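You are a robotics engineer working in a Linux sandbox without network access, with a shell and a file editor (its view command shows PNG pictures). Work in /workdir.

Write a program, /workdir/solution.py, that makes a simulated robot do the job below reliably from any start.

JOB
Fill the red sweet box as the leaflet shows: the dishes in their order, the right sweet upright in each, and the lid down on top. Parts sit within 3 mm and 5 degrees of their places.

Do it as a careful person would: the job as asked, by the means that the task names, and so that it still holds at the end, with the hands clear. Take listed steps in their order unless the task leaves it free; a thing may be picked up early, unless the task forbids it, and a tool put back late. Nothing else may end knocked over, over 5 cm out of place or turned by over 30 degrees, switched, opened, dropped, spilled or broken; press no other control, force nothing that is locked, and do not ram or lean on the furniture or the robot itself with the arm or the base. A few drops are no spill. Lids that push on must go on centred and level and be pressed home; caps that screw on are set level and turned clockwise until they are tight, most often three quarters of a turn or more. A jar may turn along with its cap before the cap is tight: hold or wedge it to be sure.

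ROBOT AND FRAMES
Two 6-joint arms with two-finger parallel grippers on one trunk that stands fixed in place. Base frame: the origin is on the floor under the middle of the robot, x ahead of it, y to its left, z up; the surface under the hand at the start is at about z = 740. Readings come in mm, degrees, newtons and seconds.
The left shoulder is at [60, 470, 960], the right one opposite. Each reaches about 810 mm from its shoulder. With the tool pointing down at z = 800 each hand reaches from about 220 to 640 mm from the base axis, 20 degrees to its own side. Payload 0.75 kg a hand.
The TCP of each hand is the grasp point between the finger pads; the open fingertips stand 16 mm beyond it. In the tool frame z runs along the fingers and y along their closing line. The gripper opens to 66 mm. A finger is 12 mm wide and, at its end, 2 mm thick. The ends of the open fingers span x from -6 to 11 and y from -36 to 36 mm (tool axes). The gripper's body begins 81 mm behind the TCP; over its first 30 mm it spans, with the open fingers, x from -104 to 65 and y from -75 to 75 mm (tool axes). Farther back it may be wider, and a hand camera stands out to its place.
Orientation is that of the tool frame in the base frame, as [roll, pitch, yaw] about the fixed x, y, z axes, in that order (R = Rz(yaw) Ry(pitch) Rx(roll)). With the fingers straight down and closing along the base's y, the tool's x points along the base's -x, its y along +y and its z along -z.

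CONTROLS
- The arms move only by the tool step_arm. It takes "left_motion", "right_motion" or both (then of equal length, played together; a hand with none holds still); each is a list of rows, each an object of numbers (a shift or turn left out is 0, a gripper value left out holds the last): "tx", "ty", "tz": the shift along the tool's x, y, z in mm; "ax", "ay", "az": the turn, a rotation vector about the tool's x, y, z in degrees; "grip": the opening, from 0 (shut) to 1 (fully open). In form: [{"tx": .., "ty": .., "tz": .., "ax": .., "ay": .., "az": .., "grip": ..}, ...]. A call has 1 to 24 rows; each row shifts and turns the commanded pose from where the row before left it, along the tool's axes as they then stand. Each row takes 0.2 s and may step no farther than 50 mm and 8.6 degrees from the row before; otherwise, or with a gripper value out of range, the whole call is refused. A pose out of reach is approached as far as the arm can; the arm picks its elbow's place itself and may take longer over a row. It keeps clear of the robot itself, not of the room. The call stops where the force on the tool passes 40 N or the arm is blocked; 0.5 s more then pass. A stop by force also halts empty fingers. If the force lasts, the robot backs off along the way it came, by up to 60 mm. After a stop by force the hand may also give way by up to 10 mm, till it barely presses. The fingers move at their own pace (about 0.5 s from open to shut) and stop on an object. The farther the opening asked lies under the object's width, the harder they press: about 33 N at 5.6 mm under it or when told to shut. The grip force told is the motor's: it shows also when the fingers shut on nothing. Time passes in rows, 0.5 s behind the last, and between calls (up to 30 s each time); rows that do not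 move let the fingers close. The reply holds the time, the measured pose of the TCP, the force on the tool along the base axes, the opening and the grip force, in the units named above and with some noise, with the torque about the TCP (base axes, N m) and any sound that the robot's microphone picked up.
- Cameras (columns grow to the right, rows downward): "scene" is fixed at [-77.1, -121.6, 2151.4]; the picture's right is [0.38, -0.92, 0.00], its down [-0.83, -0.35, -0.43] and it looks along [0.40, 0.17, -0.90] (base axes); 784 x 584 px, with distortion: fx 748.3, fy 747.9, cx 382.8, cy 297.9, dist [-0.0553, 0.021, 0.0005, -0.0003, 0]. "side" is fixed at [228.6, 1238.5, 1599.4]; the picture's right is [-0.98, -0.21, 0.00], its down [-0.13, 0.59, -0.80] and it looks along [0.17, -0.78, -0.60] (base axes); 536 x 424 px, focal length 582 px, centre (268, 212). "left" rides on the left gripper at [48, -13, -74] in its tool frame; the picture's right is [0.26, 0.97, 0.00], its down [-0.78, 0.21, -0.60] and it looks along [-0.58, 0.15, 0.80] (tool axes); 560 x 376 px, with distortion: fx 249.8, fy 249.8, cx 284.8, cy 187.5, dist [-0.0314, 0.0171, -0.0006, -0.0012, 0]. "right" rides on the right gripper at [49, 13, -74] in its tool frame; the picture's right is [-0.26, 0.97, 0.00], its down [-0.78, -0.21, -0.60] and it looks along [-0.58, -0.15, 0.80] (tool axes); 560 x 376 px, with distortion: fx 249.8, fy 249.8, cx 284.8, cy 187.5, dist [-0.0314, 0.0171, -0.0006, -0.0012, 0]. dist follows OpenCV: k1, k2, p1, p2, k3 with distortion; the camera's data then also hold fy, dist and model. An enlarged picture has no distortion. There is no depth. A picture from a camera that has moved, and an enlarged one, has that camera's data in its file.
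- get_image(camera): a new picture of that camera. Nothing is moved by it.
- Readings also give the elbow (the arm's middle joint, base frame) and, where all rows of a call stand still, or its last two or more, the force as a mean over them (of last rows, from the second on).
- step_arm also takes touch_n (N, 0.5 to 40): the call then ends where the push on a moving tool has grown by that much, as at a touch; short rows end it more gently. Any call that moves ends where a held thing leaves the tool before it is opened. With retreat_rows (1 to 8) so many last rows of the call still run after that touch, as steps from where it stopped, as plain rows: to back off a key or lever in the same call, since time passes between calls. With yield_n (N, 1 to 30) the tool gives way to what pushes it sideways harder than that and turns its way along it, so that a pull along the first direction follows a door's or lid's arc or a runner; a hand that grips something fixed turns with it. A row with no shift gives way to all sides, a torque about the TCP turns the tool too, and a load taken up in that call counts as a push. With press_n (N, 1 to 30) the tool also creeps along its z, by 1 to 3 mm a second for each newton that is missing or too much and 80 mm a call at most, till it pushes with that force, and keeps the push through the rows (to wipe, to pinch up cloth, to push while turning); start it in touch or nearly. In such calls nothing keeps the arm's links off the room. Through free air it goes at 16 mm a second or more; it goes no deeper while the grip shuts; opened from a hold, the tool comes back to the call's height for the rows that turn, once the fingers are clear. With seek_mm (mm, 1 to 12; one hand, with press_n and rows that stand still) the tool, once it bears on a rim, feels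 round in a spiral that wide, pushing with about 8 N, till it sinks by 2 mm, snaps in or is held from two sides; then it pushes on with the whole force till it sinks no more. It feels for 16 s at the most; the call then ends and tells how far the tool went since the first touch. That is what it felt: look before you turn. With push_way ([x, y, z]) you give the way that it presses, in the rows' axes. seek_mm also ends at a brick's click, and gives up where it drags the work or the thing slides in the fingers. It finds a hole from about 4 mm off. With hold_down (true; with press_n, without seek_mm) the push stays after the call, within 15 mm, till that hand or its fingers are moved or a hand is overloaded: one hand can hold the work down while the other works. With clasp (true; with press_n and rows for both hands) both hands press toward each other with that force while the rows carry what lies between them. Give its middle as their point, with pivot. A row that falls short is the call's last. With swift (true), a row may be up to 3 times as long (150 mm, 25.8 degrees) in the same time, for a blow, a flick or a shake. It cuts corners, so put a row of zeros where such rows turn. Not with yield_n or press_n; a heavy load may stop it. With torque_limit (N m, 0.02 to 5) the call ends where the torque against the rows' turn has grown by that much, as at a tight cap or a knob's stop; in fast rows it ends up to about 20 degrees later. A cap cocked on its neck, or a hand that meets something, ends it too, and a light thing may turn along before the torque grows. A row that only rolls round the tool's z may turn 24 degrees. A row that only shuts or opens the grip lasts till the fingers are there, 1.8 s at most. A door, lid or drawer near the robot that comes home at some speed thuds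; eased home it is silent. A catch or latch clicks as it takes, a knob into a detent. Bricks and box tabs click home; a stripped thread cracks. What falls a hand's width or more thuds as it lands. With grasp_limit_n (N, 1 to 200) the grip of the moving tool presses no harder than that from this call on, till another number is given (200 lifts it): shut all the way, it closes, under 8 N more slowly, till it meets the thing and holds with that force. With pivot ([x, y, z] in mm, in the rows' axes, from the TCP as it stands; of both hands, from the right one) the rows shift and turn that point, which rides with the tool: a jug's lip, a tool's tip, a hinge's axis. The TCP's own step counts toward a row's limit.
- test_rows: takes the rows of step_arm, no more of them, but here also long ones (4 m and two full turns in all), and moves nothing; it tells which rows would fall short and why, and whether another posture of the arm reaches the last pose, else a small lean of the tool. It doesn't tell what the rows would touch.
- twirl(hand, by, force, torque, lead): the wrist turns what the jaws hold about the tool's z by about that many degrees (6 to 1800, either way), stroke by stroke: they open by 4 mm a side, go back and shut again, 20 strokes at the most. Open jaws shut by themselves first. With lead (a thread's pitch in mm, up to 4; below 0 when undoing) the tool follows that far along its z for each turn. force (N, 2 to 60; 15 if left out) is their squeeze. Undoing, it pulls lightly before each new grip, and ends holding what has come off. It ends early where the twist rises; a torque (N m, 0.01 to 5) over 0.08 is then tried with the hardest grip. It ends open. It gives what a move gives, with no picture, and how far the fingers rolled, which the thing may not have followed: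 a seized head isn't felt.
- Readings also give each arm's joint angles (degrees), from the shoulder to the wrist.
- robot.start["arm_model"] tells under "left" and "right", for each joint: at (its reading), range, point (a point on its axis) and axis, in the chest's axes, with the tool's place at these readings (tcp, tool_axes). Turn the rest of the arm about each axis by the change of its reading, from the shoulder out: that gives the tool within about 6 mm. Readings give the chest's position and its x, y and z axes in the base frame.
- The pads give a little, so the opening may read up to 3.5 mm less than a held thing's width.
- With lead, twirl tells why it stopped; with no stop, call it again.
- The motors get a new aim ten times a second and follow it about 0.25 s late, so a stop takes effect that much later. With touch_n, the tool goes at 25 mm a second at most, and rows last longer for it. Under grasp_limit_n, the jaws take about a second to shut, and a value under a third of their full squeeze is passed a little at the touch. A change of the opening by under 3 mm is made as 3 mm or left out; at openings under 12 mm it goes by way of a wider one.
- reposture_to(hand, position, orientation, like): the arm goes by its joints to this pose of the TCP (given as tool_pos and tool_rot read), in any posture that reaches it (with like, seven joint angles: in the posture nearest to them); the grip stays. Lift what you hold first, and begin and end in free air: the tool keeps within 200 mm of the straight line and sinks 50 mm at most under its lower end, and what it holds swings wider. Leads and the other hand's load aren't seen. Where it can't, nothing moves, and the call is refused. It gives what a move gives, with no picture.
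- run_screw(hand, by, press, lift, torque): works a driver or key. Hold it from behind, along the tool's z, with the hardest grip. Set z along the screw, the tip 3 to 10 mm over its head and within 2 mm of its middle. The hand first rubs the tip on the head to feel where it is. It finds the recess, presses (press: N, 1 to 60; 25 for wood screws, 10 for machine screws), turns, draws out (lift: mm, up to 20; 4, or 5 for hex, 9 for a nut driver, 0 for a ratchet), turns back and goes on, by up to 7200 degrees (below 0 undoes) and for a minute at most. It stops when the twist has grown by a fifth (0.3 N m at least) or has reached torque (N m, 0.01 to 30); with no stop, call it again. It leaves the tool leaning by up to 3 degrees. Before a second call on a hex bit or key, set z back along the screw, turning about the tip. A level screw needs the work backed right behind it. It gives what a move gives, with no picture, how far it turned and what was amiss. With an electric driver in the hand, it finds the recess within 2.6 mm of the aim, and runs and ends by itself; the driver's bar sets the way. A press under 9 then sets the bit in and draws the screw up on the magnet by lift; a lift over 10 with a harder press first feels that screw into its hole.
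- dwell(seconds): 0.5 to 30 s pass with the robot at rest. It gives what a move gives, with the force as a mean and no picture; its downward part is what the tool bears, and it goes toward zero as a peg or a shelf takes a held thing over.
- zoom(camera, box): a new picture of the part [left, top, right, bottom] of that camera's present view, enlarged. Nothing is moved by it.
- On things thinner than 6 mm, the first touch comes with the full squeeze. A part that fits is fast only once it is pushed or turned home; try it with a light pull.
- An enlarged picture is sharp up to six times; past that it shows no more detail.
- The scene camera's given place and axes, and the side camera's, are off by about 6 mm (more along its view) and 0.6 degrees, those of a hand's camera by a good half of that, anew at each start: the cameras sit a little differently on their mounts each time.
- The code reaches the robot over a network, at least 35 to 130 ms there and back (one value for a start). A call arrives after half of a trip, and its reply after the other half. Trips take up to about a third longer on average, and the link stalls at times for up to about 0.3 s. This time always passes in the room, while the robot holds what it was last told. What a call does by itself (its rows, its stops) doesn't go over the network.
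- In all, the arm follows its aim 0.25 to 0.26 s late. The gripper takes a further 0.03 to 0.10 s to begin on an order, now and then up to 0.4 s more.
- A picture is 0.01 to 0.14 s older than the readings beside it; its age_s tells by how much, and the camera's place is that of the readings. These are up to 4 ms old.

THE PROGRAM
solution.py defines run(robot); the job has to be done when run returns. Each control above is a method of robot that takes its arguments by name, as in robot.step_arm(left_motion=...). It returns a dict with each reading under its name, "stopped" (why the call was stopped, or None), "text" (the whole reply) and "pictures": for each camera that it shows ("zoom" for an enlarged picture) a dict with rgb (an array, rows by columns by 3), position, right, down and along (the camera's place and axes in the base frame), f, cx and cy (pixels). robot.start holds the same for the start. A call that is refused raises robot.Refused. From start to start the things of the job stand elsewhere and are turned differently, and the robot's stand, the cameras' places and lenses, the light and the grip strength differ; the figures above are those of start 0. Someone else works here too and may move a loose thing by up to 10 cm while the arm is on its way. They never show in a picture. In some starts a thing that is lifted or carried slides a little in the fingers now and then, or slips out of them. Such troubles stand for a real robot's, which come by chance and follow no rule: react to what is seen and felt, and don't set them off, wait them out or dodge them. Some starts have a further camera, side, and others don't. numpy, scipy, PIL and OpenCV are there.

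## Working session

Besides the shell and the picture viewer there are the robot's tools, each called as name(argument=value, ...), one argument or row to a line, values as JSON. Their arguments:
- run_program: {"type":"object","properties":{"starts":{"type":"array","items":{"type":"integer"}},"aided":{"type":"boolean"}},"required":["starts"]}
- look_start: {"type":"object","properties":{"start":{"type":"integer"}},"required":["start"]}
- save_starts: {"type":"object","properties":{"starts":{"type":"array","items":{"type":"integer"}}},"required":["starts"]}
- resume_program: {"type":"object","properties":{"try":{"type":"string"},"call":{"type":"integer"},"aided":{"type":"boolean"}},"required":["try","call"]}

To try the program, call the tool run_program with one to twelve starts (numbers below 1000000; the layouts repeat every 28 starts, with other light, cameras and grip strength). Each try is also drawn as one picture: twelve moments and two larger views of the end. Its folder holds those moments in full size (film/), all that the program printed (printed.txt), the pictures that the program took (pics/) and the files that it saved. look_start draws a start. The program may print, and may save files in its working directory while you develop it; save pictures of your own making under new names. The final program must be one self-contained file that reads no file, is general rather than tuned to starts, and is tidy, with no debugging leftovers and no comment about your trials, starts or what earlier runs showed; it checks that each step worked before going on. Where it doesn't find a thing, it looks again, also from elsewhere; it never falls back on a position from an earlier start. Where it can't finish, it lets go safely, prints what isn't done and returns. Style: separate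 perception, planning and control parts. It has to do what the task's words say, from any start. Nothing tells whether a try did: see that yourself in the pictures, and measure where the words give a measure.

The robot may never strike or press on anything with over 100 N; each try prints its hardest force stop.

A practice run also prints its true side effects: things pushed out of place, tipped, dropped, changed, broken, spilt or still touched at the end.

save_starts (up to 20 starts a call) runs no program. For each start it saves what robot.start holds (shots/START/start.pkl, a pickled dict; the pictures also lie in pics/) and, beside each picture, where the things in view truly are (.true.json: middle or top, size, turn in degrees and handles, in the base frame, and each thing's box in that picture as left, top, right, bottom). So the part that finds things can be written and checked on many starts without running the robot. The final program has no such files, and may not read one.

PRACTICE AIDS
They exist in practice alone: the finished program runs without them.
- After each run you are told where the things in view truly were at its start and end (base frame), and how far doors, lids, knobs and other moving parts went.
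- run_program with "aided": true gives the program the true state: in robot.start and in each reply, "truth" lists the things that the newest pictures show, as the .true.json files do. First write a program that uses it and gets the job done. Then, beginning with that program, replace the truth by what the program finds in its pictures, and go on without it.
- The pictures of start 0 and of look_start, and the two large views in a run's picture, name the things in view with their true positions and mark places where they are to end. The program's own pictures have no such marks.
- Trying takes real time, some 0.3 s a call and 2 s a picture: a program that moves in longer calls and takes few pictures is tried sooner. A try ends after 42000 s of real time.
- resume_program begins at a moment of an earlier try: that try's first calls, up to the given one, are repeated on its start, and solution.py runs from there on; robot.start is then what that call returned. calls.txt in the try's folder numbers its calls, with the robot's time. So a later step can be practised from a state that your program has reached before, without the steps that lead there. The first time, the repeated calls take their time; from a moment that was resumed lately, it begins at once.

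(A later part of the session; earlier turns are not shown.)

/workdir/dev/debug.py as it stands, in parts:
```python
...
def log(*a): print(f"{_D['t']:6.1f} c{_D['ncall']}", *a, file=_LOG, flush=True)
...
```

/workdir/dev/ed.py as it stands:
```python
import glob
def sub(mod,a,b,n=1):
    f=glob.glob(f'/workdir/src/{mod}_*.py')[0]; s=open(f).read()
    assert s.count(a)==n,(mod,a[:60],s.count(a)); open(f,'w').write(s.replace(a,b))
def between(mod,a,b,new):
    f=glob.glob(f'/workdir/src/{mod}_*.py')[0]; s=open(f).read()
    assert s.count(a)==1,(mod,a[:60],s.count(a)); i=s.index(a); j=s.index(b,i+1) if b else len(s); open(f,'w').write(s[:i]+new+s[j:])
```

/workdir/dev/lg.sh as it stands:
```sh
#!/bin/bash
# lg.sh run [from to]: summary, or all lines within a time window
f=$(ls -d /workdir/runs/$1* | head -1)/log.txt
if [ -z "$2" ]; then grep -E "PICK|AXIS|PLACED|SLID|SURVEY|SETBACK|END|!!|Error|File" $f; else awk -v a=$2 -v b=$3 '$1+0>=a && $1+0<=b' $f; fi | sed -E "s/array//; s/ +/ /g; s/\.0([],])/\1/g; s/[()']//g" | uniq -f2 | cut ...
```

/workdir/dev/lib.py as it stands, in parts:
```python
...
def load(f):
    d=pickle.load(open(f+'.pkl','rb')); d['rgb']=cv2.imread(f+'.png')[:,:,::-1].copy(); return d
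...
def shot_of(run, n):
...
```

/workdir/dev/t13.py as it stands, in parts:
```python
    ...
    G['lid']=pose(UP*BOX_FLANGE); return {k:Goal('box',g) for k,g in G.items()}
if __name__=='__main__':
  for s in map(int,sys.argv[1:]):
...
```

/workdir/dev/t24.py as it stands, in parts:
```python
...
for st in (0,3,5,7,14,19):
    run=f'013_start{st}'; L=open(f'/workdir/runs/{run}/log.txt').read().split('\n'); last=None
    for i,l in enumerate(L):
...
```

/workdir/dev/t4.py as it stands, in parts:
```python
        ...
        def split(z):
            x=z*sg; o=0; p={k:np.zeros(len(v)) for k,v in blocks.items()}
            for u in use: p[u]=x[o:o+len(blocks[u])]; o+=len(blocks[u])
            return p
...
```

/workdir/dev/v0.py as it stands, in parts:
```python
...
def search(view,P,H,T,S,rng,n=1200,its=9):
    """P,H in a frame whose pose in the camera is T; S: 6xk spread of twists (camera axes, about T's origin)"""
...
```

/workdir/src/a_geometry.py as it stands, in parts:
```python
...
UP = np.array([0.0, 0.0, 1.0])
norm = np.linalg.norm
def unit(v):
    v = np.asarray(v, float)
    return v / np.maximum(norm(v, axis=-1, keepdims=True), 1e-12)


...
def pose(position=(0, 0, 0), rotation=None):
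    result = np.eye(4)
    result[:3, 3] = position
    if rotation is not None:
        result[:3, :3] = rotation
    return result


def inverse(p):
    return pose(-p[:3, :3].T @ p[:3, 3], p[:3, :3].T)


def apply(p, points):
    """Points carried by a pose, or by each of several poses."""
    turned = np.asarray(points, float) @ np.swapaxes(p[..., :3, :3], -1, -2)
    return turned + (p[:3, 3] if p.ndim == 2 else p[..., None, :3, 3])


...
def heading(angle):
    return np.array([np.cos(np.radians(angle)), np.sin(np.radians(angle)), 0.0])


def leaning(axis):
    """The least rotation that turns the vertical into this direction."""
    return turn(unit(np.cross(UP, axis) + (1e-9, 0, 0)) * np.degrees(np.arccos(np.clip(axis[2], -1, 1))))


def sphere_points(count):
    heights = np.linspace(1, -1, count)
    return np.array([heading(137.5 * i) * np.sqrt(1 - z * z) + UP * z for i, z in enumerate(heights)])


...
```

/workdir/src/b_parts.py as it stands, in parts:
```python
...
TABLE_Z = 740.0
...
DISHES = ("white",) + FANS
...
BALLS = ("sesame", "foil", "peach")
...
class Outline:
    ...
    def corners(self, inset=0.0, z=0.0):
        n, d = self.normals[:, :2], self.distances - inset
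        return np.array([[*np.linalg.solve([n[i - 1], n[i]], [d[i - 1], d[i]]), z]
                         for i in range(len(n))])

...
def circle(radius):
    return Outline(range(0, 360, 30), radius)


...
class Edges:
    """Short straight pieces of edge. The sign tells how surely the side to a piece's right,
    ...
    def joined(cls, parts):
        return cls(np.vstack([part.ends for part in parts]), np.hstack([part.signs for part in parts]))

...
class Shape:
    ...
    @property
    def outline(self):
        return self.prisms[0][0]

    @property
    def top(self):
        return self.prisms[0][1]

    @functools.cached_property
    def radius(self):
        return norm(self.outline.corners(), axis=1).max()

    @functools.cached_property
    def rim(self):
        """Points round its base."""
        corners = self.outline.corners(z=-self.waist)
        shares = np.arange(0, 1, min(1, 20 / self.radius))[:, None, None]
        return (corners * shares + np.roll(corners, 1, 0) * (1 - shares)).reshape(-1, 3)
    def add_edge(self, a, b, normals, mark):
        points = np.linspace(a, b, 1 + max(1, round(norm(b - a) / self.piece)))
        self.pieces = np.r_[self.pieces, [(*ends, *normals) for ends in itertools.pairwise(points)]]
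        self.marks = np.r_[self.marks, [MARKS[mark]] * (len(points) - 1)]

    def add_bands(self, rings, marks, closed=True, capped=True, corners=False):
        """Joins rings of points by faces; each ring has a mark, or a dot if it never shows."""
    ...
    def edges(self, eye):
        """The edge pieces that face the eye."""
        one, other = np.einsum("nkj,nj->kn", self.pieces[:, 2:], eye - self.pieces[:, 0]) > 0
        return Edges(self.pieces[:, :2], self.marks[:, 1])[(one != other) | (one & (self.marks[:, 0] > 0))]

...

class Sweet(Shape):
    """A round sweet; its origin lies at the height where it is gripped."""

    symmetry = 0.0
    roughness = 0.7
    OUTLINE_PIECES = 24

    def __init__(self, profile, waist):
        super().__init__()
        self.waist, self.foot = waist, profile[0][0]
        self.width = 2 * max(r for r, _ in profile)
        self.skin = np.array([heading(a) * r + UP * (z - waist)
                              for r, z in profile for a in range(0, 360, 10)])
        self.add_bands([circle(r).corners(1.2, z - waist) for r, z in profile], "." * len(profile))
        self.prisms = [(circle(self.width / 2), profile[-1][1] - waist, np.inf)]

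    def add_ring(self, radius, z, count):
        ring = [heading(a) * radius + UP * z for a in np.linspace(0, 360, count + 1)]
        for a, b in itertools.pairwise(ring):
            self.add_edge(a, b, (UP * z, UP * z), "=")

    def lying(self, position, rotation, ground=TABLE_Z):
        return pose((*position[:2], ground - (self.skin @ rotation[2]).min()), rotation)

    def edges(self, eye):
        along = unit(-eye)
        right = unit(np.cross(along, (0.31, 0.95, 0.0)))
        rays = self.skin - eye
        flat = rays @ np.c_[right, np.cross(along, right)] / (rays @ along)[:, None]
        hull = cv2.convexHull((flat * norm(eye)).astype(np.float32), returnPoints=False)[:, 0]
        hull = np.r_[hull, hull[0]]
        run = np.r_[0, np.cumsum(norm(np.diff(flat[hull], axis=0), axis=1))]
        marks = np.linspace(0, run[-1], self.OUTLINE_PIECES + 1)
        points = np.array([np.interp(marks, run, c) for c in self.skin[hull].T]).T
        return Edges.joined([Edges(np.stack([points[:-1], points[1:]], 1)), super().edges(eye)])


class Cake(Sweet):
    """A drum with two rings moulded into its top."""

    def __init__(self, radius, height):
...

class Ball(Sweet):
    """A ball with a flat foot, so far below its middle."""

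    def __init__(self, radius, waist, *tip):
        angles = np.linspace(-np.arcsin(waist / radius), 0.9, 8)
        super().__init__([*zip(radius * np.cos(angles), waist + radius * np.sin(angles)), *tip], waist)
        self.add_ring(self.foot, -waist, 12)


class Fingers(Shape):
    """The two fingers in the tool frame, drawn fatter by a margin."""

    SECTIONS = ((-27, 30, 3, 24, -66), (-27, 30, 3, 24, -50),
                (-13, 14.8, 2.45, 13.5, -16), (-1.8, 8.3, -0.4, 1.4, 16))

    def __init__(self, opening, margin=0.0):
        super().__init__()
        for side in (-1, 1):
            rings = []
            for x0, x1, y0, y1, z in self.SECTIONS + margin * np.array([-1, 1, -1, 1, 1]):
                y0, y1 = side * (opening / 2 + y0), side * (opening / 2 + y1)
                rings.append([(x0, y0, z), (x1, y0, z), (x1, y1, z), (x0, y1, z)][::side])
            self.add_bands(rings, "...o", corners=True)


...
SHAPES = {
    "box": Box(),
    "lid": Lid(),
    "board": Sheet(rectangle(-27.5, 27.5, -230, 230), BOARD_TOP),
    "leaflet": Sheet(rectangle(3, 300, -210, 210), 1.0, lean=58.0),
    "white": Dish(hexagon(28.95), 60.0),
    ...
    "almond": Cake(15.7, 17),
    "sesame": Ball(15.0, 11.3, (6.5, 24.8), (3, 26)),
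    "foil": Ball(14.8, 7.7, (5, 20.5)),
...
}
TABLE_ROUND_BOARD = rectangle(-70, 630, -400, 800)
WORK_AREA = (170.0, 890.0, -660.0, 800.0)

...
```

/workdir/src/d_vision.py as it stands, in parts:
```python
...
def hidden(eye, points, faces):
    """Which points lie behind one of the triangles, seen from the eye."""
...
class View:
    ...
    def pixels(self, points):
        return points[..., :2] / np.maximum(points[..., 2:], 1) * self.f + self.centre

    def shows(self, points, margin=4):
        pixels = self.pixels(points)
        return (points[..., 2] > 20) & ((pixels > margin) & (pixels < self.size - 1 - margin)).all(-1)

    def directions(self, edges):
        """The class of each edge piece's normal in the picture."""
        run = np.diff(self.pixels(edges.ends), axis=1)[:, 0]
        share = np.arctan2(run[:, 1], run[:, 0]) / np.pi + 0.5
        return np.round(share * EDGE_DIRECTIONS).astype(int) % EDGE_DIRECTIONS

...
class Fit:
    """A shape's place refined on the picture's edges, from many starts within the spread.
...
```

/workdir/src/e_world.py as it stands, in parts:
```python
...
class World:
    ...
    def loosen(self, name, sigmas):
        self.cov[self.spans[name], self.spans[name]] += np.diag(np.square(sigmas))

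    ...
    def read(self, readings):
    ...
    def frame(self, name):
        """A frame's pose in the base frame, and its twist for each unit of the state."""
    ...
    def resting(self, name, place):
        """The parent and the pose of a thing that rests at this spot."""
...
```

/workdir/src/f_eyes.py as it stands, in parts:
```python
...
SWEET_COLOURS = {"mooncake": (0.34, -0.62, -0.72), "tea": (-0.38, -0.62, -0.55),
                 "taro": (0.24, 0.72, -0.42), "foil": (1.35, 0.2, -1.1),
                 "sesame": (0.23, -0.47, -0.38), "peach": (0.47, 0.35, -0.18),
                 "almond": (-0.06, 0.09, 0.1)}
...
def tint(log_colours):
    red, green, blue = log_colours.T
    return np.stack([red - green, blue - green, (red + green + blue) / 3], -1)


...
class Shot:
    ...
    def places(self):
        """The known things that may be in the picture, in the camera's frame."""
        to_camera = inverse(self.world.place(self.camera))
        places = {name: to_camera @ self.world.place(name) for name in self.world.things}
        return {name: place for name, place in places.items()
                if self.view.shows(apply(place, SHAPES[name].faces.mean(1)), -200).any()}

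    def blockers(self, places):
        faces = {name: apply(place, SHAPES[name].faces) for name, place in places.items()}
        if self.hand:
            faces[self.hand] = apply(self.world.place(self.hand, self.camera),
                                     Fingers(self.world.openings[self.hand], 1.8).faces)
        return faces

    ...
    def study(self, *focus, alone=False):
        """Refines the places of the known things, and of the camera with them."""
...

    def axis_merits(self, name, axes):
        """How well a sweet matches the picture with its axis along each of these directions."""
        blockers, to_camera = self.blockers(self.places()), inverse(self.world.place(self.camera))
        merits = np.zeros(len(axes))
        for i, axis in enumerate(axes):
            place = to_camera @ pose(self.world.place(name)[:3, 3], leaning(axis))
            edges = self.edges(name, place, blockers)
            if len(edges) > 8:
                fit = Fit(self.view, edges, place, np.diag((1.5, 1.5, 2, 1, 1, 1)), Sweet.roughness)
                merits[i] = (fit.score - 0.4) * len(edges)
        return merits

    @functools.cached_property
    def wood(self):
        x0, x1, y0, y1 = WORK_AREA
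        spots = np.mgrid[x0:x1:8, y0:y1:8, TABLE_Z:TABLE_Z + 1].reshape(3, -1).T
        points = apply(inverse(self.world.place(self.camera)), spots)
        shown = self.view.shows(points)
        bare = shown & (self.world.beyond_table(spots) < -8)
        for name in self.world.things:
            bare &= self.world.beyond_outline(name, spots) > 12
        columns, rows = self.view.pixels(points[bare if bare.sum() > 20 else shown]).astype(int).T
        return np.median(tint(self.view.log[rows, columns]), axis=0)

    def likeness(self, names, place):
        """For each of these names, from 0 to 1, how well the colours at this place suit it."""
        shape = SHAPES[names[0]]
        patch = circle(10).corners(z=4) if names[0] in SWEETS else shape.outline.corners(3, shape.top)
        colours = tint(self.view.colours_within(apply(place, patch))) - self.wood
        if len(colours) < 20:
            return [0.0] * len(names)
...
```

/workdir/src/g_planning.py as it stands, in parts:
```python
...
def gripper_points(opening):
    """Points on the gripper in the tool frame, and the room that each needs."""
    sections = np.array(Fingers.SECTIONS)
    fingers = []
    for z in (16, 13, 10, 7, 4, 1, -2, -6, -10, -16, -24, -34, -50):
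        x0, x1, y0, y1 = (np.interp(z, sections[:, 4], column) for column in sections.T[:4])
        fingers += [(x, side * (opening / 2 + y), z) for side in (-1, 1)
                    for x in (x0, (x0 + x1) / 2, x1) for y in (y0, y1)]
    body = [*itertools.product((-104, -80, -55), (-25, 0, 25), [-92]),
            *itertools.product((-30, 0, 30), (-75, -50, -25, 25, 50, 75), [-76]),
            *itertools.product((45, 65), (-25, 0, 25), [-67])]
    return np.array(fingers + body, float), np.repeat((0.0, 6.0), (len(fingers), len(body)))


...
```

```bash
cd /workdir/dev && cat > t25.py <<'EOF'
from lib import *
# list oblique close views of a sweet
name=sys.argv[1]; out=[]
for run in sorted(glob.glob('/workdir/runs/01[123]_*')):
    for f in sorted(glob.glob(run+'/p*.pkl')):
        d=pickle.load(open(f,'rb'))
        A=d.get('after',{})
        if name in A and d['camera']!='scene' and d.get('scores',{}).get(name,0)>.3:
            P=A[name]; ang=np.degrees(np.arccos(-unit(P[:3,3])@P[:3,2])); px=d['f']/P[2,3]
            out.append((round(ang),round(px,1),run.split('/')[-1],f[-7:-4]))
print(sorted([o for o in out if o[1]>1.7],reverse=True)[:25]); print(sorted([o for o in out if o[1]>3],reverse=True)[:10])
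EOF
python t25.py peach
```

```text
[(69, np.float64(4.0), '012_start14', '066'), (65, np.float64(4.0), '012_start14', '064'), (62, np.float64(2.5), '013_start19', '560'), (56, np.float64(1.8), '013_start19', '559'), (55, np.float64(1.9), '013_start19', '091'), (50, np.float64(2.7), '013_start19', '561'), (48, np.float64(3.0), '013_start19', '440'), (47, np.float64(7.8), '012_start19', '090'), (40, np.float64(2.0), '013_start0', '544'), (39, np.float64(2.5), '013_start19', '441'), (39, np.float64(2.1), '013_start0', '546'), (36, np.float64(2.1), '013_start19', '439'), (35, np.float64(4.5), '012_start19', '092'), (35, np.float64(2.3), '013_start0', '371'), (31, np.float64(2.8), '011_start12', '243'), (30, np.float64(5.2), '013_start19', '848'), (30, np.float64(2.8), '011_start12', '242'), (30, np.float64(2.4), '013_start19', '790'), (30, np.float64(1.8), '011_start12', '255'), (29, np.float64(2.4), '013_start19', '789'), (29, np.float64(2.4), '013_start19', '788'), (28, np.float64(2.9), '011_start12', '236'), (28, np.float64(2.9), '011_start12', '235'), (27, np.float64(4.7), '012_start19', '094'), (27, np.float64(2.7), '011_start12', '244')]
[(69, np.float64(4.0), '012_start14', '066'), (65, np.float64(4.0), '012_start14', '064'), (47, np.float64(7.8), '012_start19', '090'), (35, np.float64(4.5), '012_start19', '092'), (30, np.float64(5.2), '013_start19', '848'), (27, np.float64(4.7), '012_start19', '094'), (23, np.float64(4.8), '012_start19', '084'), (22, np.float64(5.2), '012_start2', '072'), (22, np.float64(5.1), '013_start0', '351'), (20, np.float64(5.1), '013_start19', '783')]
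```

```bash
cd /workdir/dev && cat x.py | head -60; python crop.py 012 6 260 14/064:peach 14/066:peach 19/090:peach 19/092:peach 19/094:peach 2/072:peach raw; cp m1.png m2.png; python crop.py 013 6 260 19/560:peach 19/440:peach 19/728:foil 19/730:foil 19/732:foil 0/318:foil raw; python -c "
import cv2,numpy as np
cv2.imwrite('m1.png',np.vstack([cv2.imread('m2.png'),cv2.imread('m1.png')]))"
```

```text
def run(robot):
    job = Job(robot); job.survey()
    for hand in HANDS[::-1]: job.calibrate(hand)
    w = job.world
    for name in sorted(SWEETS + ('lid',), key=lambda n: w.place(n)[1, 3]):
        spot = w.place(name)[:3, 3] + UP * 50 * (name == 'lid'); hand = HANDS[int(spot[1] < 0)]
        for roll, tilt, dist in ((0, 0, 80), (-100, 15, 70), (100, 15, 70), (0, -38, 110)):
            job.travel(hand, job.viewpoint(hand, spot, roll, tilt, dist), 66)
            job.eyes.look(hand, name)
            job.eyes.shoot(hand, spot + np.array(list(itertools.product((-22, 22), repeat=3)))).study(name)
            log('VIEW', name, roll, tilt, _D['n'])
    job.park()
```

View /workdir/dev/m1.png

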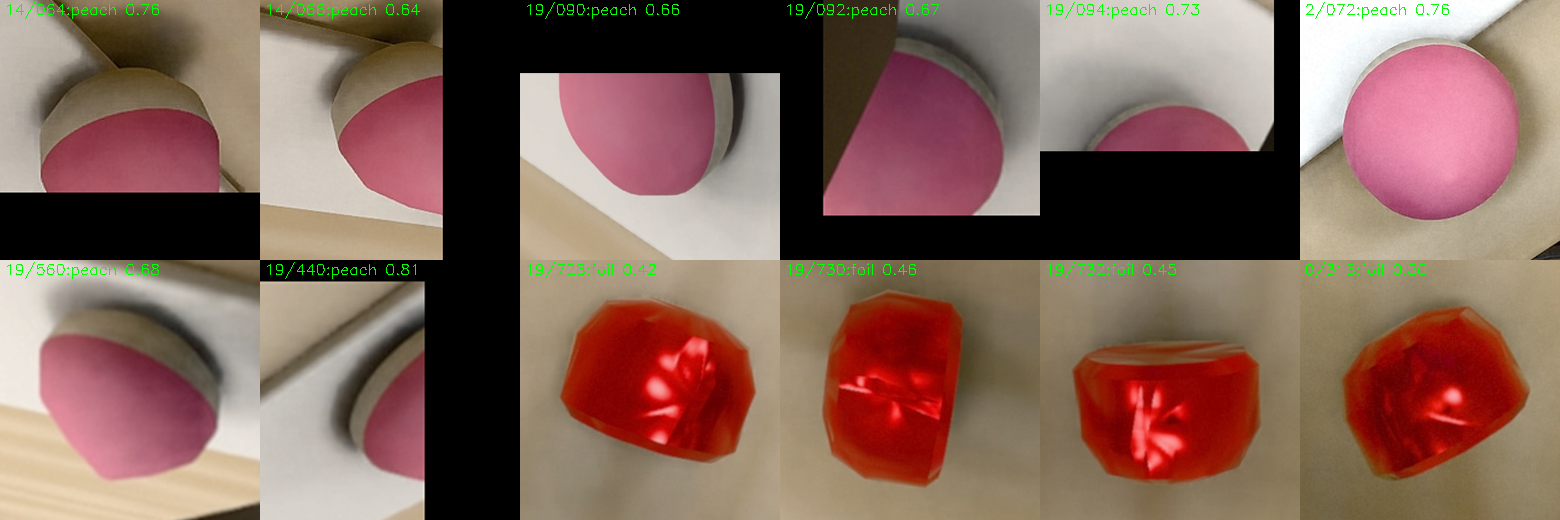

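```bash
cd /workdir/dev
cat >> lib.py <<'EOF'
def replay(run, ns):
    w=None
    for n in ns:
        s=shot_of(run,n)
        if w is None: w=s.world
        else: w.read(s.meta['read']); s.world=w
        yield s
EOF
cat > b10.py <<'EOF'
from lib import *
import re
cases=[]
for run in sorted(glob.glob('/workdir/runs/01[3-9]_*')):
    L=open(run+'/log.txt').read().split('\n'); ps=[]
    for l in L:
        m=re.search(r' p(\d+) [lr] ',l)
        if m: ps.append(int(m.group(1)))
        m=re.search(r'AXIS (\w+) .* TRUE (\d+)',l)
        if m: cases.append((run.split('/')[-1],ps[-1],m.group(1),int(m.group(2))))
if __name__=='__main__':
    # profile fit on pictures with a known axis
    name=sys.argv[1]; data=[]
    prof=np.array({'foil':[(13.2,0),(14.8,2.3),(14.3,12),(10,17.5),(1,20)],'peach':[(12,0),(15.8,9),(15,15),(9.5,23),(1,28)]}[name],float); waist=SHAPES[name].waist
    SHAPES[name]=Sweet([tuple(p) for p in prof],waist)
    shots=[shot_of(r,n-k) for r,n,nm,t in cases if nm==name and (t in(90,0,18)) for k in (0,2,4)]
    if name=='peach': shots+=[shot_of(*a) for a in (('012_start14',64),('012_start14',66),('012_start19',90),('013_start19',560),('013_start19',559),('013_start19',561),('013_start19',848))]
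    for s in shots:
        A={k:p for k,p in s.meta['after'].items() if k in SHAPES}; bl=s.blockers(A); P=A[name]
        for _ in range(3): P=Fit(s.view,s.edges(name,P,bl),P,np.diag((1.5,1.5,.5,4,4,4)),.7).place
        data.append((s,bl,P))
    def score(prof):
        SHAPES[name]=Sweet([tuple(p) for p in prof],waist)
        return np.mean([Fit(s.view,s.edges(name,P,bl),P,np.diag((1,1,1,1,1,1)),.35).score for s,bl,P in data])
    best=score(prof); print(len(data),best)
    for step in (.8,.8,.4,.4):
        for i in range(len(prof)):
            for j in (0,1):
                if (i,j) in((0,1),(4,0),(4,1)): continue
                for d in (step,-step):
                    p=prof.copy(); p[i,j]+=d; sc=score(p)
                    if sc>best: best,prof=sc,p; break
        print(round(best,3),prof.tolist())
EOF
python b10.py foil & python b10.py peach; wait
```

```text
13 0.6632412918929221
0.686 [[12.0, 0.0], [15.8, 9.0], [15.0, 15.0], [8.7, 22.2], [1.0, 28.0]]
0.686 [[12.0, 0.0], [15.8, 9.0], [15.0, 15.0], [8.7, 22.2], [1.0, 28.0]]
0.78 [[12.0, 0.0], [16.2, 9.4], [14.6, 15.4], [9.1, 21.8], [1.0, 28.0]]
0.783 [[12.0, 0.0], [16.2, 9.4], [14.6, 15.8], [9.5, 21.8], [1.0, 28.0]]
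18 0.5457783663937186
0.546 [[13.2, 0.0], [14.8, 1.4999999999999998], [14.3, 12.0], [10.0, 17.5], [1.0, 20.0]]
0.546 [[13.2, 0.0], [14.8, 1.4999999999999998], [14.3, 12.0], [10.0, 17.5], [1.0, 20.0]]
0.568 [[13.2, 0.0], [14.8, 1.4999999999999998], [14.700000000000001, 11.6], [10.0, 17.5], [1.0, 20.0]]
0.579 [[13.2, 0.0], [14.4, 1.4999999999999998], [14.700000000000001, 11.6], [10.0, 17.5], [1.0, 20.0]]
```

```bash
cd /workdir/dev && cat > e.py <<'EOF'
from ed import *
between('b','class Sweet(Shape):','class Fingers(Shape):','''class Sweet(Shape):
    """A round sweet; its origin lies at the height where it is gripped. If its upper and lower
    parts differ, pale gives the height between them and the pale share of each, the lower first."""

    symmetry = 0.0
    roughness = 0.7
    OUTLINE_PIECES = 24

    def __init__(self, profile, waist, pale=None):
        super().__init__()
        self.waist, self.foot, self.pale = waist, profile[0][0], pale
        self.width = 2 * max(r for r, _ in profile)
        self.skin = np.array([heading(a) * r + UP * (z - waist)
                              for r, z in profile for a in range(0, 360, 10)])
        self.add_bands([circle(r).corners(1.2, z - waist) for r, z in profile], "." * len(profile))
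        self.prisms = [(circle(self.width / 2), profile[-1][1] - waist, np.inf)]

    def lying(self, position, rotation):
        return pose((*position[:2], TABLE_Z - (self.skin @ rotation[2]).min()), rotation)

    def edges(self, eye):
        along = unit(-eye)
        right = unit(np.cross(along, (0.31, 0.95, 0.0)))
        rays = self.skin - eye
        flat = rays @ np.c_[right, np.cross(along, right)] / (rays @ along)[:, None]
        hull = cv2.convexHull((flat * norm(eye)).astype(np.float32), returnPoints=False)[:, 0]
        hull = np.r_[hull, hull[0]]
        run = np.r_[0, np.cumsum(norm(np.diff(flat[hull], axis=0), axis=1))]
        marks = np.linspace(0, run[-1], self.OUTLINE_PIECES + 1)
        points = np.array([np.interp(marks, run, c) for c in self.skin[hull].T]).T
        return Edges.joined([Edges(np.stack([points[:-1], points[1:]], 1)), super().edges(eye)])


class Cake(Sweet):
    """A drum with two rings moulded into its top."""

    def __init__(self, radius, height):
        profile = ((radius - 0.3, 0), (radius, height - 2.2), (0.72 * radius, height - 0.8))
        super().__init__(profile, height / 2)
        for share, count in ((0.71, 10), (0.31, 6)):
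            ring = [heading(a) * share * radius + UP * self.top for a in np.linspace(0, 360, count + 1)]
            for a, b in itertools.pairwise(ring):
                self.add_edge(a, b, (UP, UP), "=")


''')
between('b','    "sesame": Ball','}\nTABLE_ROUND','''    "sesame": Sweet([(np.sqrt(15 ** 2 - (z - 11.3) ** 2), z) for z in (0, 3, 6, 9.5, 13, 16.5, 20, 23, 25, 26)],
                    11.3, pale=(7.0, 0.02, 0.25)),
    "foil": Sweet(((13.2, 0), (14.6, 1.8), (14.5, 11.8), (10, 17.5), (2, 20)), 9.0),
    "peach": Sweet(((12, 0), (16, 9.4), (14.6, 15.6), (9.4, 21.8), (1.5, 28)), 10.5, pale=(9.4, 0.75, 0.25)),
''')
sub('b','''                (-13, 14.8, 2.45, 13.5, -16), (-1.8, 8.3, -0.4, 1.4, 16))
''','''                (-13, 14.8, 2.45, 13.5, -16), (-1.8, 8.3, -0.4, 1.4, 16))
    HULL = ((-27, 30, 3, 39, -50), SECTIONS[-1])
''')
sub('g','np.array(Fingers.SECTIONS)','np.array(Fingers.HULL)')
between('f','    def axis_merits','    @functools.cached_property\n    def wood','''    def axis_merits(self, name, axes):
        """How well a sweet matches the picture with its axis along each of these directions."""
        blockers, to_camera = self.blockers(self.places()), inverse(self.world.place(self.camera))
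        merits = np.zeros(len(axes))
        for i, axis in enumerate(axes):
            place = to_camera @ pose(self.world.place(name)[:3, 3], leaning(axis))
            edges = self.edges(name, place, blockers)
            if len(edges) > 8:
                fit = Fit(self.view, edges, place, np.diag((1.5, 1.5, 2, 1, 1, 1)), Sweet.roughness)
                merits[i] = (fit.score - 0.4) * len(edges)
        if SHAPES[name].pale:
            merits += self.pale_merits(name, axes @ to_camera[:3, :3].T, blockers)
        return merits

    def pale_merits(self, name, axes, blockers):
        """How well the pale parts of a sweet suit each of these axes in the camera's frame."""
        shape, middle = SHAPES[name], self.world.place(name, self.camera)[:3, 3]
        normals = sphere_points(2000)
        arms = normals[normals @ unit(middle) < -0.45] * shape.width / 2
        keep = self.view.shows(middle + arms)
        for other, faces in blockers.items():
            keep &= (other == name) | ~hidden(np.zeros(3), middle + arms, faces)
        columns, rows = self.view.pixels(middle + arms[keep]).round().astype(int).T
        hues = (tint(self.view.log[rows, columns]) - self.wood)[:, :2]
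        pale = norm(hues - CREAM, axis=1) < norm(hues - SWEET_COLOURS[name][:2], axis=1)
        border, lower, upper = shape.pale
        shares = np.where(axes @ arms[keep].T > border - shape.waist, upper, lower)
        return 0.12 * np.log(np.where(pale, shares, 1 - shares)).sum(1)

''')
sub('f','GLARE = ','CREAM = np.array([-0.06, 0.0])\nGLARE = ')
EOF
python e.py; cat > b11.py <<'EOF'
from b10 import *
out=[]
for r,n,name,t in cases[int(sys.argv[1])::2]:
    m=0; zs=[]
    for i,s in enumerate(replay(r,range(n-5,n+1))):
        w=s.world
        if i==0: w.loosen(name,(1,1,6,0,0,0)); axes=np.vstack([w.resting(name,w.place(name))[1][:3,2],sphere_points(150)])
        s.study(name)
        if i%2: m=m+s.axis_merits(name,axes)
    P=w.place(name); dz=P[2,3]-w.resting(name,P)[1][2,3]; m=m-m[0]; a=np.degrees(np.arccos(axes[:,2].clip(-1,1)))
    print(f'{name:9s} TRUE {t:3d} best {a[m.argmax()]:4.0f} dz {dz:5.1f} up {m[a<42].max():5.1f} side {m[(a>42)&(a<135)].max():5.1f} down {m[a>135].max():5.1f}',r,n,flush=True)
EOF
export OMP_NUM_THREADS=1; python b11.py 0 > o1.txt & python b11.py 1 > o2.txt; wait; sort o1.txt o2.txt
```

```text
almond    TRUE   0 best    0 dz   0.1 up   0.0 side -13.8 down  -7.4 013_start19 816
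almond    TRUE   0 best    0 dz   1.3 up   0.0 side -16.3 down  -9.1 013_start0 366
foil      TRUE   0 best    0 dz   1.2 up   0.0 side  -6.1 down  -0.5 013_start19 558
foil      TRUE   0 best    0 dz  -0.0 up   0.0 side  -4.9 down  -0.8 013_start19 644
foil      TRUE   0 best  180 dz  -0.3 up   0.0 side  -3.9 down   0.6 013_start19 673
foil      TRUE  24 best   24 dz   2.1 up   0.0 side  -5.1 down  -2.7 013_start0 297
foil      TRUE  90 best   83 dz   4.4 up   2.5 side  18.5 down   3.5 013_start19 617
foil      TRUE  90 best   93 dz   4.8 up   2.6 side  18.6 down   4.5 013_start19 732
foil      TRUE  90 best   96 dz   6.9 up   0.0 side  16.7 down  -0.2 013_start0 322
foil      TRUE 180 best    0 dz   5.8 up   0.0 side  -3.9 down  -0.6 013_start19 703
foil      TRUE 180 best  180 dz   6.1 up   1.0 side  -2.7 down   2.3 013_start19 588
mooncake  TRUE   0 best    0 dz   0.5 up   0.0 side -18.1 down  -7.7 013_start5 240
mooncake  TRUE   0 best    0 dz   0.5 up   0.0 side -20.6 down  -7.2 013_start19 304
mooncake  TRUE   0 best    0 dz   1.7 up   0.0 side -12.7 down  -3.7 013_start0 148
mooncake  TRUE   0 best    0 dz  -0.3 up   0.0 side -17.9 down  -9.4 013_start14 115
mooncake  TRUE   0 best  180 dz -12.0 up   0.0 side  -1.9 down   2.4 013_start0 507
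mooncake  TRUE  13 best   13 dz   0.3 up   0.0 side -15.5 down  -7.7 013_start7 267
mooncake  TRUE  20 best   21 dz   0.8 up   0.0 side -10.6 down  -3.1 013_start3 136
peach     TRUE   0 best    0 dz   2.2 up   0.0 side -26.9 down -190.9 013_start19 785
peach     TRUE  18 best   17 dz   4.5 up   0.0 side -20.5 down -193.6 013_start0 351
sesame    TRUE   0 best    0 dz   1.2 up   0.0 side  -2.4 down -24.5 013_start7 440
sesame    TRUE   0 best   39 dz  -2.9 up   2.6 side   0.7 down -29.5 013_start0 213
sesame    TRUE  72 best   36 dz   2.1 up   1.2 side   0.5 down -35.0 013_start0 236
sesame    TRUE  84 best   30 dz   4.0 up   1.4 side   0.8 down -30.5 013_start7 493
sesame    TRUE 102 best   88 dz   5.2 up   0.7 side   5.2 down -20.0 013_start19 475
sesame    TRUE 111 best   97 dz   4.3 up   1.2 side  14.9 down  -0.8 013_start7 664
sesame    TRUE 120 best  111 dz   4.2 up   1.1 side  10.4 down  -3.6 013_start7 611
sesame    TRUE 132 best  117 dz   4.5 up   0.3 side  24.6 down  16.2 013_start7 722
sesame    TRUE 133 best  119 dz   3.5 up   1.8 side  24.6 down  23.2 013_start7 751
sesame    TRUE 156 best  144 dz   4.3 up   0.0 side  28.8 down  37.6 013_start7 693
sesame    TRUE 156 best  146 dz   4.5 up   1.1 side  36.6 down  43.1 013_start7 552
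sesame    TRUE 168 best  155 dz   4.1 up   1.0 side  34.5 down  45.9 013_start7 582
sesame    TRUE 168 best  161 dz   4.4 up   0.5 side  31.0 down  44.0 013_start7 523
sesame    TRUE 180 best  164 dz  -3.3 up   3.3 side  32.5 down  40.9 013_start0 282
taro      TRUE   0 best    0 dz   0.6 up   0.0 side -22.0 down -13.5 013_start0 175
taro      TRUE   0 best    0 dz  -0.0 up   0.0 side -20.6 down -12.9 013_start7 328
taro      TRUE   0 best    0 dz  -0.3 up   0.0 side -21.4 down -13.2 013_start19 378
tea       TRUE   0 best    0 dz   0.4 up   0.0 side -22.7 down -12.4 013_start19 438
tea       TRUE   0 best    0 dz  -0.1 up   0.0 side -18.4 down -12.4 013_start7 409
tea       TRUE   0 best    0 dz  -0.6 up   0.0 side -18.7 down  -9.4 013_start0 197
tea       TRUE  15 best   16 dz  -0.6 up   0.0 side -18.1 down -11.4 013_start7 382
```

```bash
cd /workdir/dev && cat > b12.py <<'EOF'
from b10 import *
axes=np.vstack([UP,sphere_points(600)]); a=np.degrees(np.arccos(axes[:,2].clip(-1,1)))
P=[(7,.02,.25),(9,.02,.25),(10,.02,.25),(11,.02,.25),(10,.01,.2),(10,.03,.2)]
for r,n,name,t in sorted(cases,key=lambda c:c[3]):
    if name!='sesame': continue
    m=np.zeros((len(P),len(axes)))
    for i,s in enumerate(replay(r,range(n-5,n+1))):
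        w=s.world
        if i==0: w.loosen(name,(1,1,6,0,0,0))
        s.study(name)
        if i%2:
            for k,p in enumerate(P):
                SHAPES[name].pale=p; m[k]+=s.pale_merits(name,axes@w.place(s.camera)[:3,:3],s.blockers(s.places()))
    print(t,[(int(a[x.argmax()]),round(float(x[a>42].max()-x[0]))) for x in m])
EOF
python b12.py
```

```text
0 [(44, 0), (33, 0), (24, -2), (25, -3), (24, -3), (24, -2)]
0 [(44, 1), (34, 0), (26, -1), (26, -3), (26, -2), (26, -1)]
72 [(42, 0), (21, 0), (29, 0), (13, -2), (29, -2), (29, 0)]
84 [(56, 2), (42, 2), (36, 1), (36, 0), (36, 0), (36, 1)]
102 [(84, 3), (77, 2), (66, 1), (66, 2), (30, -1), (66, 1)]
111 [(103, 12), (97, 12), (93, 13), (86, 12), (93, 6), (93, 9)]
120 [(103, 14), (96, 13), (92, 13), (86, 13), (86, 8), (86, 9)]
132 [(120, 28), (113, 26), (102, 26), (106, 25), (102, 20), (102, 19)]
133 [(121, 28), (113, 27), (106, 26), (102, 26), (106, 20), (106, 19)]
156 [(145, 43), (139, 42), (129, 42), (129, 42), (129, 33), (129, 30)]
156 [(151, 39), (143, 40), (137, 40), (137, 39), (137, 30), (137, 28)]
168 [(162, 46), (155, 45), (147, 45), (147, 45), (147, 35), (147, 32)]
168 [(163, 47), (150, 46), (147, 45), (143, 45), (143, 35), (147, 32)]
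180 [(164, 40), (156, 40), (147, 41), (142, 41), (144, 32), (147, 29)]
```

```bash
cd /workdir/dev && sed -i 's/^P=.*/P=[(3,.01,.15),(5,.01,.15),(7,.01,.15),(5,.003,.12),(7,.003,.12),(8.5,.003,.12)]/' b12.py && python b12.py
```

```text
0 [(55, 0), (49, 0), (40, 0), (41, 0), (40, 0), (33, -1)]
0 [(68, 0), (50, 1), (40, 0), (50, 0), (32, 0), (34, -2)]
72 [(61, 0), (51, 0), (42, 0), (51, 0), (42, 0), (36, -3)]
84 [(75, 1), (64, 1), (51, 1), (64, 1), (51, 1), (42, 1)]
102 [(67, 1), (50, 0), (47, 0), (55, 0), (41, 0), (34, -1)]
111 [(88, 2), (114, 3), (103, 3), (60, 1), (52, 1), (45, 1)]
120 [(121, 5), (110, 5), (103, 5), (110, 2), (64, 2), (59, 2)]
132 [(137, 15), (128, 15), (108, 15), (120, 12), (108, 12), (102, 12)]
133 [(137, 14), (129, 15), (121, 15), (129, 12), (121, 12), (98, 11)]
156 [(160, 22), (153, 24), (145, 23), (153, 20), (135, 19), (126, 18)]
156 [(171, 22), (153, 22), (141, 20), (153, 18), (135, 16), (121, 15)]
168 [(180, 23), (168, 25), (162, 26), (168, 21), (162, 21), (152, 19)]
168 [(180, 23), (170, 26), (156, 26), (170, 21), (156, 21), (150, 20)]
180 [(175, 21), (165, 22), (157, 22), (165, 17), (154, 17), (148, 17)]
```

```bash
cd /workdir/dev && cat > e.py <<'EOF'
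from ed import *
between('b','    """A round sweet;','    symmetry = 0.0\n','''    """A round sweet; its origin lies at the height where it is gripped."""

''')
sub('b','waist, pale=None):','waist):')
sub('b','self.waist, self.foot, self.pale = waist, profile[0][0], pale','self.waist, self.foot = waist, profile[0][0]')
sub('b','class Fingers(Shape):','''class Ball(Sweet):
    """A dome, whose own colour covers one share of it below a border and another above."""

    def __init__(self, profile, waist, border, shares):
        super().__init__(profile, waist)
        heights = self.skin[:, 2] + waist - border
        self.zones = list(zip((self.skin[heights < 0.1], self.skin[heights > -0.1]), shares))


class Fingers(Shape):''')
between('b','    "sesame": Sweet','}\nTABLE_ROUND','''    "sesame": Ball([(np.sqrt(225 - (z - 11.3) ** 2), z) for z in (0, 3, 6, 9, 13, 17, 20, 23, 25, 26)],
                   11.3, 6.0, (0.97, 0.72)),
    "foil": Ball(((13.2, 0), (14.6, 1.8), (14.5, 11.8), (10, 17.5), (2, 20)), 9.0, 1.8, (0.9, 0.9)),
    "peach": Ball(((12, 0), (16, 9.4), (14.6, 15.6), (9.4, 21.8), (1.5, 28)), 10.5, 9.4, (0.05, 0.95)),
''')
between('f','    def axis_merits','    @functools.cached_property\n    def wood','''    def axis_merits(self, name, axes):
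        """How well a sweet matches the picture with its axis along each of these directions."""
        blockers, to_camera = self.blockers(self.places()), inverse(self.world.place(self.camera))
        places = [to_camera @ pose(self.world.place(name)[:3, 3], leaning(axis)) for axis in axes]
        merits = self.colour_merits if name in BALLS else self.edge_merits
        return np.array(list(merits(name, places, blockers)))

    def edge_merits(self, name, places, blockers):
        spread = np.diag((1.5, 1.5, 2, 1, 1, 1))
        for place in places:
            edges = self.edges(name, place, blockers)
            score = Fit(self.view, edges, place, spread, Sweet.roughness).score if len(edges) > 8 else 0.4
            yield (score - 0.4) * len(edges)

    def colour_merits(self, name, places, blockers):
        """Compares where the sweet's colour shows, in a plane across the view, with where it should."""
        plane = pose(places[0][:3, 3], leaning(unit(places[0][:3, 3])))
        points = apply(plane, np.mgrid[-50:50, -50:50, 0:1].T.reshape(-1, 3) / 2)
        shown = self.view.shows(points)
        for other, faces in blockers.items():
            if other == self.hand or other in DISHES:
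                shown &= ~hidden(np.zeros(3), points, faces)
        hues = self.colours_at(points)[:, :2]
        own = norm(hues - SWEET_COLOURS[name][:2], axis=1) < norm(hues - CREAM, axis=1)
        signs = np.float32([own & shown, ~own & shown]).T.reshape(100, 100, 2)
        for place in places:
            place, shares = inverse(plane) @ place, np.full((84, 84), 0.05, np.float32)
            for skin, share in SHAPES[name].zones[::1 if place[2, 2] < 0 else -1]:
                outline = cv2.convexHull(np.int32((apply(place, skin)[:, :2] * 1.97 + 42) * 16))
                cv2.fillConvexPoly(shares, outline, share, shift=4)
            odds = np.log(np.dstack([shares / 0.05, (1 - shares) / 0.95]))
            yield 0.04 * cv2.matchTemplate(signs, odds, cv2.TM_CCORR).max()

    def colours_at(self, points):
        columns, rows = np.clip(self.view.pixels(points).round(), 0, self.view.size - 1).astype(int).T
        return tint(self.view.log[rows, columns]) - self.wood

''')
EOF
python e.py; sed -i 's/^for r,n,name,t in cases\[int(sys.argv\[1\])::2\]:/for r,n,name,t in [c for c in cases if c[2] in BALLS or len(sys.argv)>2][int(sys.argv[1])::2]:/' b11.py
export OMP_NUM_THREADS=1; python b11.py 0 > o1.txt & python b11.py 1 > o2.txt; wait; sort o1.txt o2.txt
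```

```text
foil      TRUE   0 best   48 dz   1.2 up   3.5 side   4.0 down   3.7 013_start19 558
foil      TRUE   0 best  137 dz  -0.0 up   0.0 side   2.3 down   2.4 013_start19 644
foil      TRUE   0 best  137 dz  -0.3 up   2.9 side  10.4 down  10.5 013_start19 673
foil      TRUE  24 best   47 dz   2.1 up  13.5 side  14.7 down  13.9 013_start0 297
foil      TRUE  90 best   80 dz   6.9 up  16.2 side 137.6 down  19.7 013_start0 322
foil      TRUE  90 best   83 dz   4.4 up  19.1 side 152.9 down  20.0 013_start19 617
foil      TRUE  90 best   93 dz   4.8 up  13.6 side 138.6 down  19.6 013_start19 732
foil      TRUE 180 best  144 dz   5.8 up   7.1 side   4.9 down  11.5 013_start19 703
foil      TRUE 180 best  144 dz   6.1 up  10.1 side  -0.3 down  10.1 013_start19 588
peach     TRUE   0 best    0 dz   2.2 up   0.0 side -121.7 down -905.7 013_start19 785
peach     TRUE  18 best   19 dz   4.5 up   1.2 side -108.1 down -910.7 013_start0 351
sesame    TRUE   0 best   13 dz   1.2 up   0.3 side  -2.9 down -22.8 013_start7 440
sesame    TRUE   0 best   16 dz  -2.3 up   1.7 side  -1.9 down -23.4 013_start0 213
sesame    TRUE  72 best   56 dz   2.0 up   0.0 side   2.8 down -23.7 013_start0 236
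sesame    TRUE  84 best   86 dz   3.6 up   1.3 side   7.7 down -30.6 013_start7 493
sesame    TRUE 102 best   88 dz   5.2 up   2.3 side  18.6 down -22.4 013_start19 475
sesame    TRUE 111 best  113 dz   4.2 up   1.9 side  31.4 down  11.3 013_start7 664
sesame    TRUE 120 best  111 dz   4.3 up   1.0 side  24.6 down   2.3 013_start7 611
sesame    TRUE 132 best  129 dz   4.5 up   0.7 side  45.0 down  41.1 013_start7 722
sesame    TRUE 133 best  152 dz   3.5 up   0.4 side  45.1 down  45.9 013_start7 751
sesame    TRUE 156 best  146 dz   4.6 up   2.4 side  62.0 down  74.5 013_start7 552
sesame    TRUE 156 best  157 dz   4.3 up   0.0 side  51.5 down  70.4 013_start7 693
sesame    TRUE 168 best  167 dz   4.1 up   1.1 side  57.0 down  80.7 013_start7 582
sesame    TRUE 168 best  171 dz   4.1 up   0.0 side  56.2 down  80.1 013_start7 523
sesame    TRUE 180 best  167 dz  -3.2 up   1.2 side  56.5 down  77.2 013_start0 282
```

```bash
cd /workdir/dev && sed -i 's/9.0, 1.8, (0.9, 0.9))/9.0, 1.8, (0.6, 0.6))/' ../src/b_parts.py; export OMP_NUM_THREADS=1; python b11.py 0 > o1.txt & python b11.py 1 > o2.txt; wait; sort o1.txt o2.txt | grep foil; python - <<'EOF'
import pickle,numpy as np
np.set_printoptions(precision=0,suppress=True)
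for run,a,b in (('013_start7',803,815),('013_start7',917,922),('013_start0',1056,1067)):
    for m in pickle.load(open(f'/workdir/runs/{run}/moves.pkl','rb')):
        if a<m['t']<b: print(run,m['t'],m['want'],m['q'])
EOF
./lg.sh 013_start0 | awk '$1>1063' | grep -v -E "SURVEY|!!"| cut -c1-130 | head -32
```

```text
foil      TRUE   0 best    0 dz  -0.0 up   0.0 side  -1.4 down  -0.8 013_start19 644
foil      TRUE   0 best    9 dz  -0.3 up   1.6 side  -1.5 down   1.0 013_start19 673
foil      TRUE   0 best  180 dz   1.2 up   0.4 side  -2.2 down   1.7 013_start19 558
foil      TRUE  24 best  152 dz   2.1 up   2.8 side  -0.5 down   3.2 013_start0 297
foil      TRUE  90 best   76 dz   4.8 up   3.9 side  51.6 down   7.2 013_start19 732
foil      TRUE  90 best   80 dz   6.9 up   4.4 side  50.3 down   7.6 013_start0 322
foil      TRUE  90 best   83 dz   4.4 up   7.0 side  52.5 down   4.9 013_start19 617
foil      TRUE 180 best  144 dz   5.8 up   2.8 side  -4.3 down   3.4 013_start19 703
foil      TRUE 180 best  159 dz   6.1 up   3.9 side  -6.6 down   4.9 013_start19 588
013_start7 804.2 [   1.   60.   52.   29.   95. -139.] [   2.   61.   51.   29.   95. -139.]
013_start7 805.3 [   1.   60.   52.   29.   95. -139.] [   1.   61.   51.   29.   96. -139.]
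013_start7 806.8 [   3.   60.   58.   30.   90. -141.] [   3.   61.   56.   30.   90. -140.]
013_start7 807.6 [   3.   60.   58.   30.   90. -141.] [   3.   60.   57.   30.   90. -141.]
013_start7 813.0 [   3.   54.   57.   30.   95. -138.] [   3.   54.   57.   30.   95. -138.]
013_start7 814.3 [   3.   53.   57.   30.   97. -137.] [   3.   53.   57.   30.   97. -137.]
013_start0 1057.9 [ 18.  32. 106. -62.  56. -56.] [ 18.  32. 105. -62.  56. -57.]
013_start0 1060.0 [ 14.  37. 104. -67.  51. -54.] [ 14.  37. 104. -67.  52. -54.]
013_start0 1062.0 [ 10.  42. 102. -71.  48. -52.] [ 10.  42. 102. -71.  49. -52.]
1063.8 c775 SETBACK the left wrist is at the end of its range
1105.3 c813 SETBACK the left arm stopped in row 1 left hand: the force on the tool passed its limit at 41 N the readings are from 
1107.2 c814 PICK foil left tilt 20 cost 6.0 to box at [457.9 241.3 756.4] lean 0 TRUE [458, 240, 806] 0
1126.5 c831 PLACED foil [-2.2, -0.2, 0. , 0.1, -0. ], TRUE r=61.4 a=2.1 foot=[749, 769] tilt=0 yaw=-19
1126.5 c831 PICK foil left tilt 0 cost 2.3 to box at [454.3 241.4 756.6] lean 0 TRUE [454, 237, 759] 0
1144.9 c848 PLACED foil [-0.2, -1.1, -0.1, 0.1, -0. ], TRUE r=61.0 a=-0.0 foot=[749, 769] tilt=0 yaw=-17
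1165.8 c861 AXIS peach rest 36.6 up 36.9 toppled 37.4 best 142 -> 16 TRUE 18
1165.8 c861 PICK peach left tilt 10 cost 4.3 to box at [336.7 -92.3 753.3] lean 16 TRUE [332, -96, 757] 18
1197.0 c881 PLACED peach [-0.7, -0.3, -0.1, 0.1, -0. ], TRUE r=61.9 a=-0.5 foot=[749, 777] tilt=0 yaw=22
1217.9 c893 AXIS almond rest 30.4 up 30.5 toppled 22.2 best 0 -> 0 TRUE 0
1217.9 c893 PICK almond left tilt 35 cost 5.6 to box at [507.7 -50.4 748.5] lean 0 TRUE [504, -55, 748] 0
1250.8 c914 PLACED almond [ 0.3, -0.6, -0.2, 0.9, 0. ], TRUE r=61.8 a=2.2 foot=[749, 766] tilt=0 yaw=1
1254.6 c917 PICK lid right tilt 15 cost 5.6 to [374. -48.] at [ 643.1 -302.6 740. ] lean 0 TRUE [637, -307, 770] 0
1283.9 c937 PLACED lid [ 3.8 3.2 5.5 -0.4 0.2 60.4]
1289.2 c940 PICK lid left tilt 15 cost 1.0 to box at [379.4 -46.1 746.3] lean 0 TRUE [376, -49, 776] 0
1304.1 c949 SETBACK the left arm stopped in row 7 left hand: the held thing left the tool; the commanded pose is now the measured 
1401.7 c1050 SETBACK mooncake is nowhere to be seen
1448.7 c1104 AXIS mooncake rest 0.2 up 4.5 toppled 14.5 best 82 -> 82 TRUE 0
1448.7 c1104 PICK mooncake right tilt 47 cost 5.6 to [ 524. -348.] at [ 512.1 -419. 747.7] lean 82 TRUE [428, 183, 758] 0
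1474.8 c1120 PLACED mooncake [ 1.8 0. -0.5 1.8 0.9 85. ]
1481.3 c1124 PICK mooncake right tilt 35 cost 9.6 to [344. 162.] at [ 527.4 -347.1 749.5] lean 0 TRUE [428, 183, 758] 0
1516.3 c1150 PLACED mooncake [-2.4 -2.3 -0. -0. -0. 0. ]
1521.5 c1153 PICK mooncake left tilt 0 cost 1.2 to box at [343.3 158.8 749.5] lean 0 TRUE [428, 183, 758] 0
1546.3 c1175 PLACED mooncake [-3.2, 8. , -0.5, 17.7, -0. ], TRUE r=65.2 a=-0.6 foot=[749, 768] tilt=0 yaw=5
1546.3 c1175 PICK mooncake left tilt 0 cost 8.2 to box at [486.5 195.9 757.9] lean 18 TRUE [428, 183, 758] 0
1558.8 c1185 SETBACK the fingers do not get round mooncake
1560.7 c1186 PICK mooncake left tilt 0 cost 7.8 to box at [486.6 195.8 758.8] lean 18 TRUE [428, 183, 758] 0
1577.4 c1197 SETBACK the fingers do not get round mooncake
1579.3 c1198 PICK mooncake left tilt 0 cost 9.7 to box at [486.1 196. 758. ] lean 20 TRUE [428, 183, 758] 0
1596.0 c1208 SETBACK the fingers do not get round mooncake
1597.9 c1209 PICK mooncake left tilt 10 cost 10.6 to box at [484.5 198.4 759.3] lean 17 TRUE [429, 183, 758] 0
1606.7 c1214 SETBACK mooncake has moved
```

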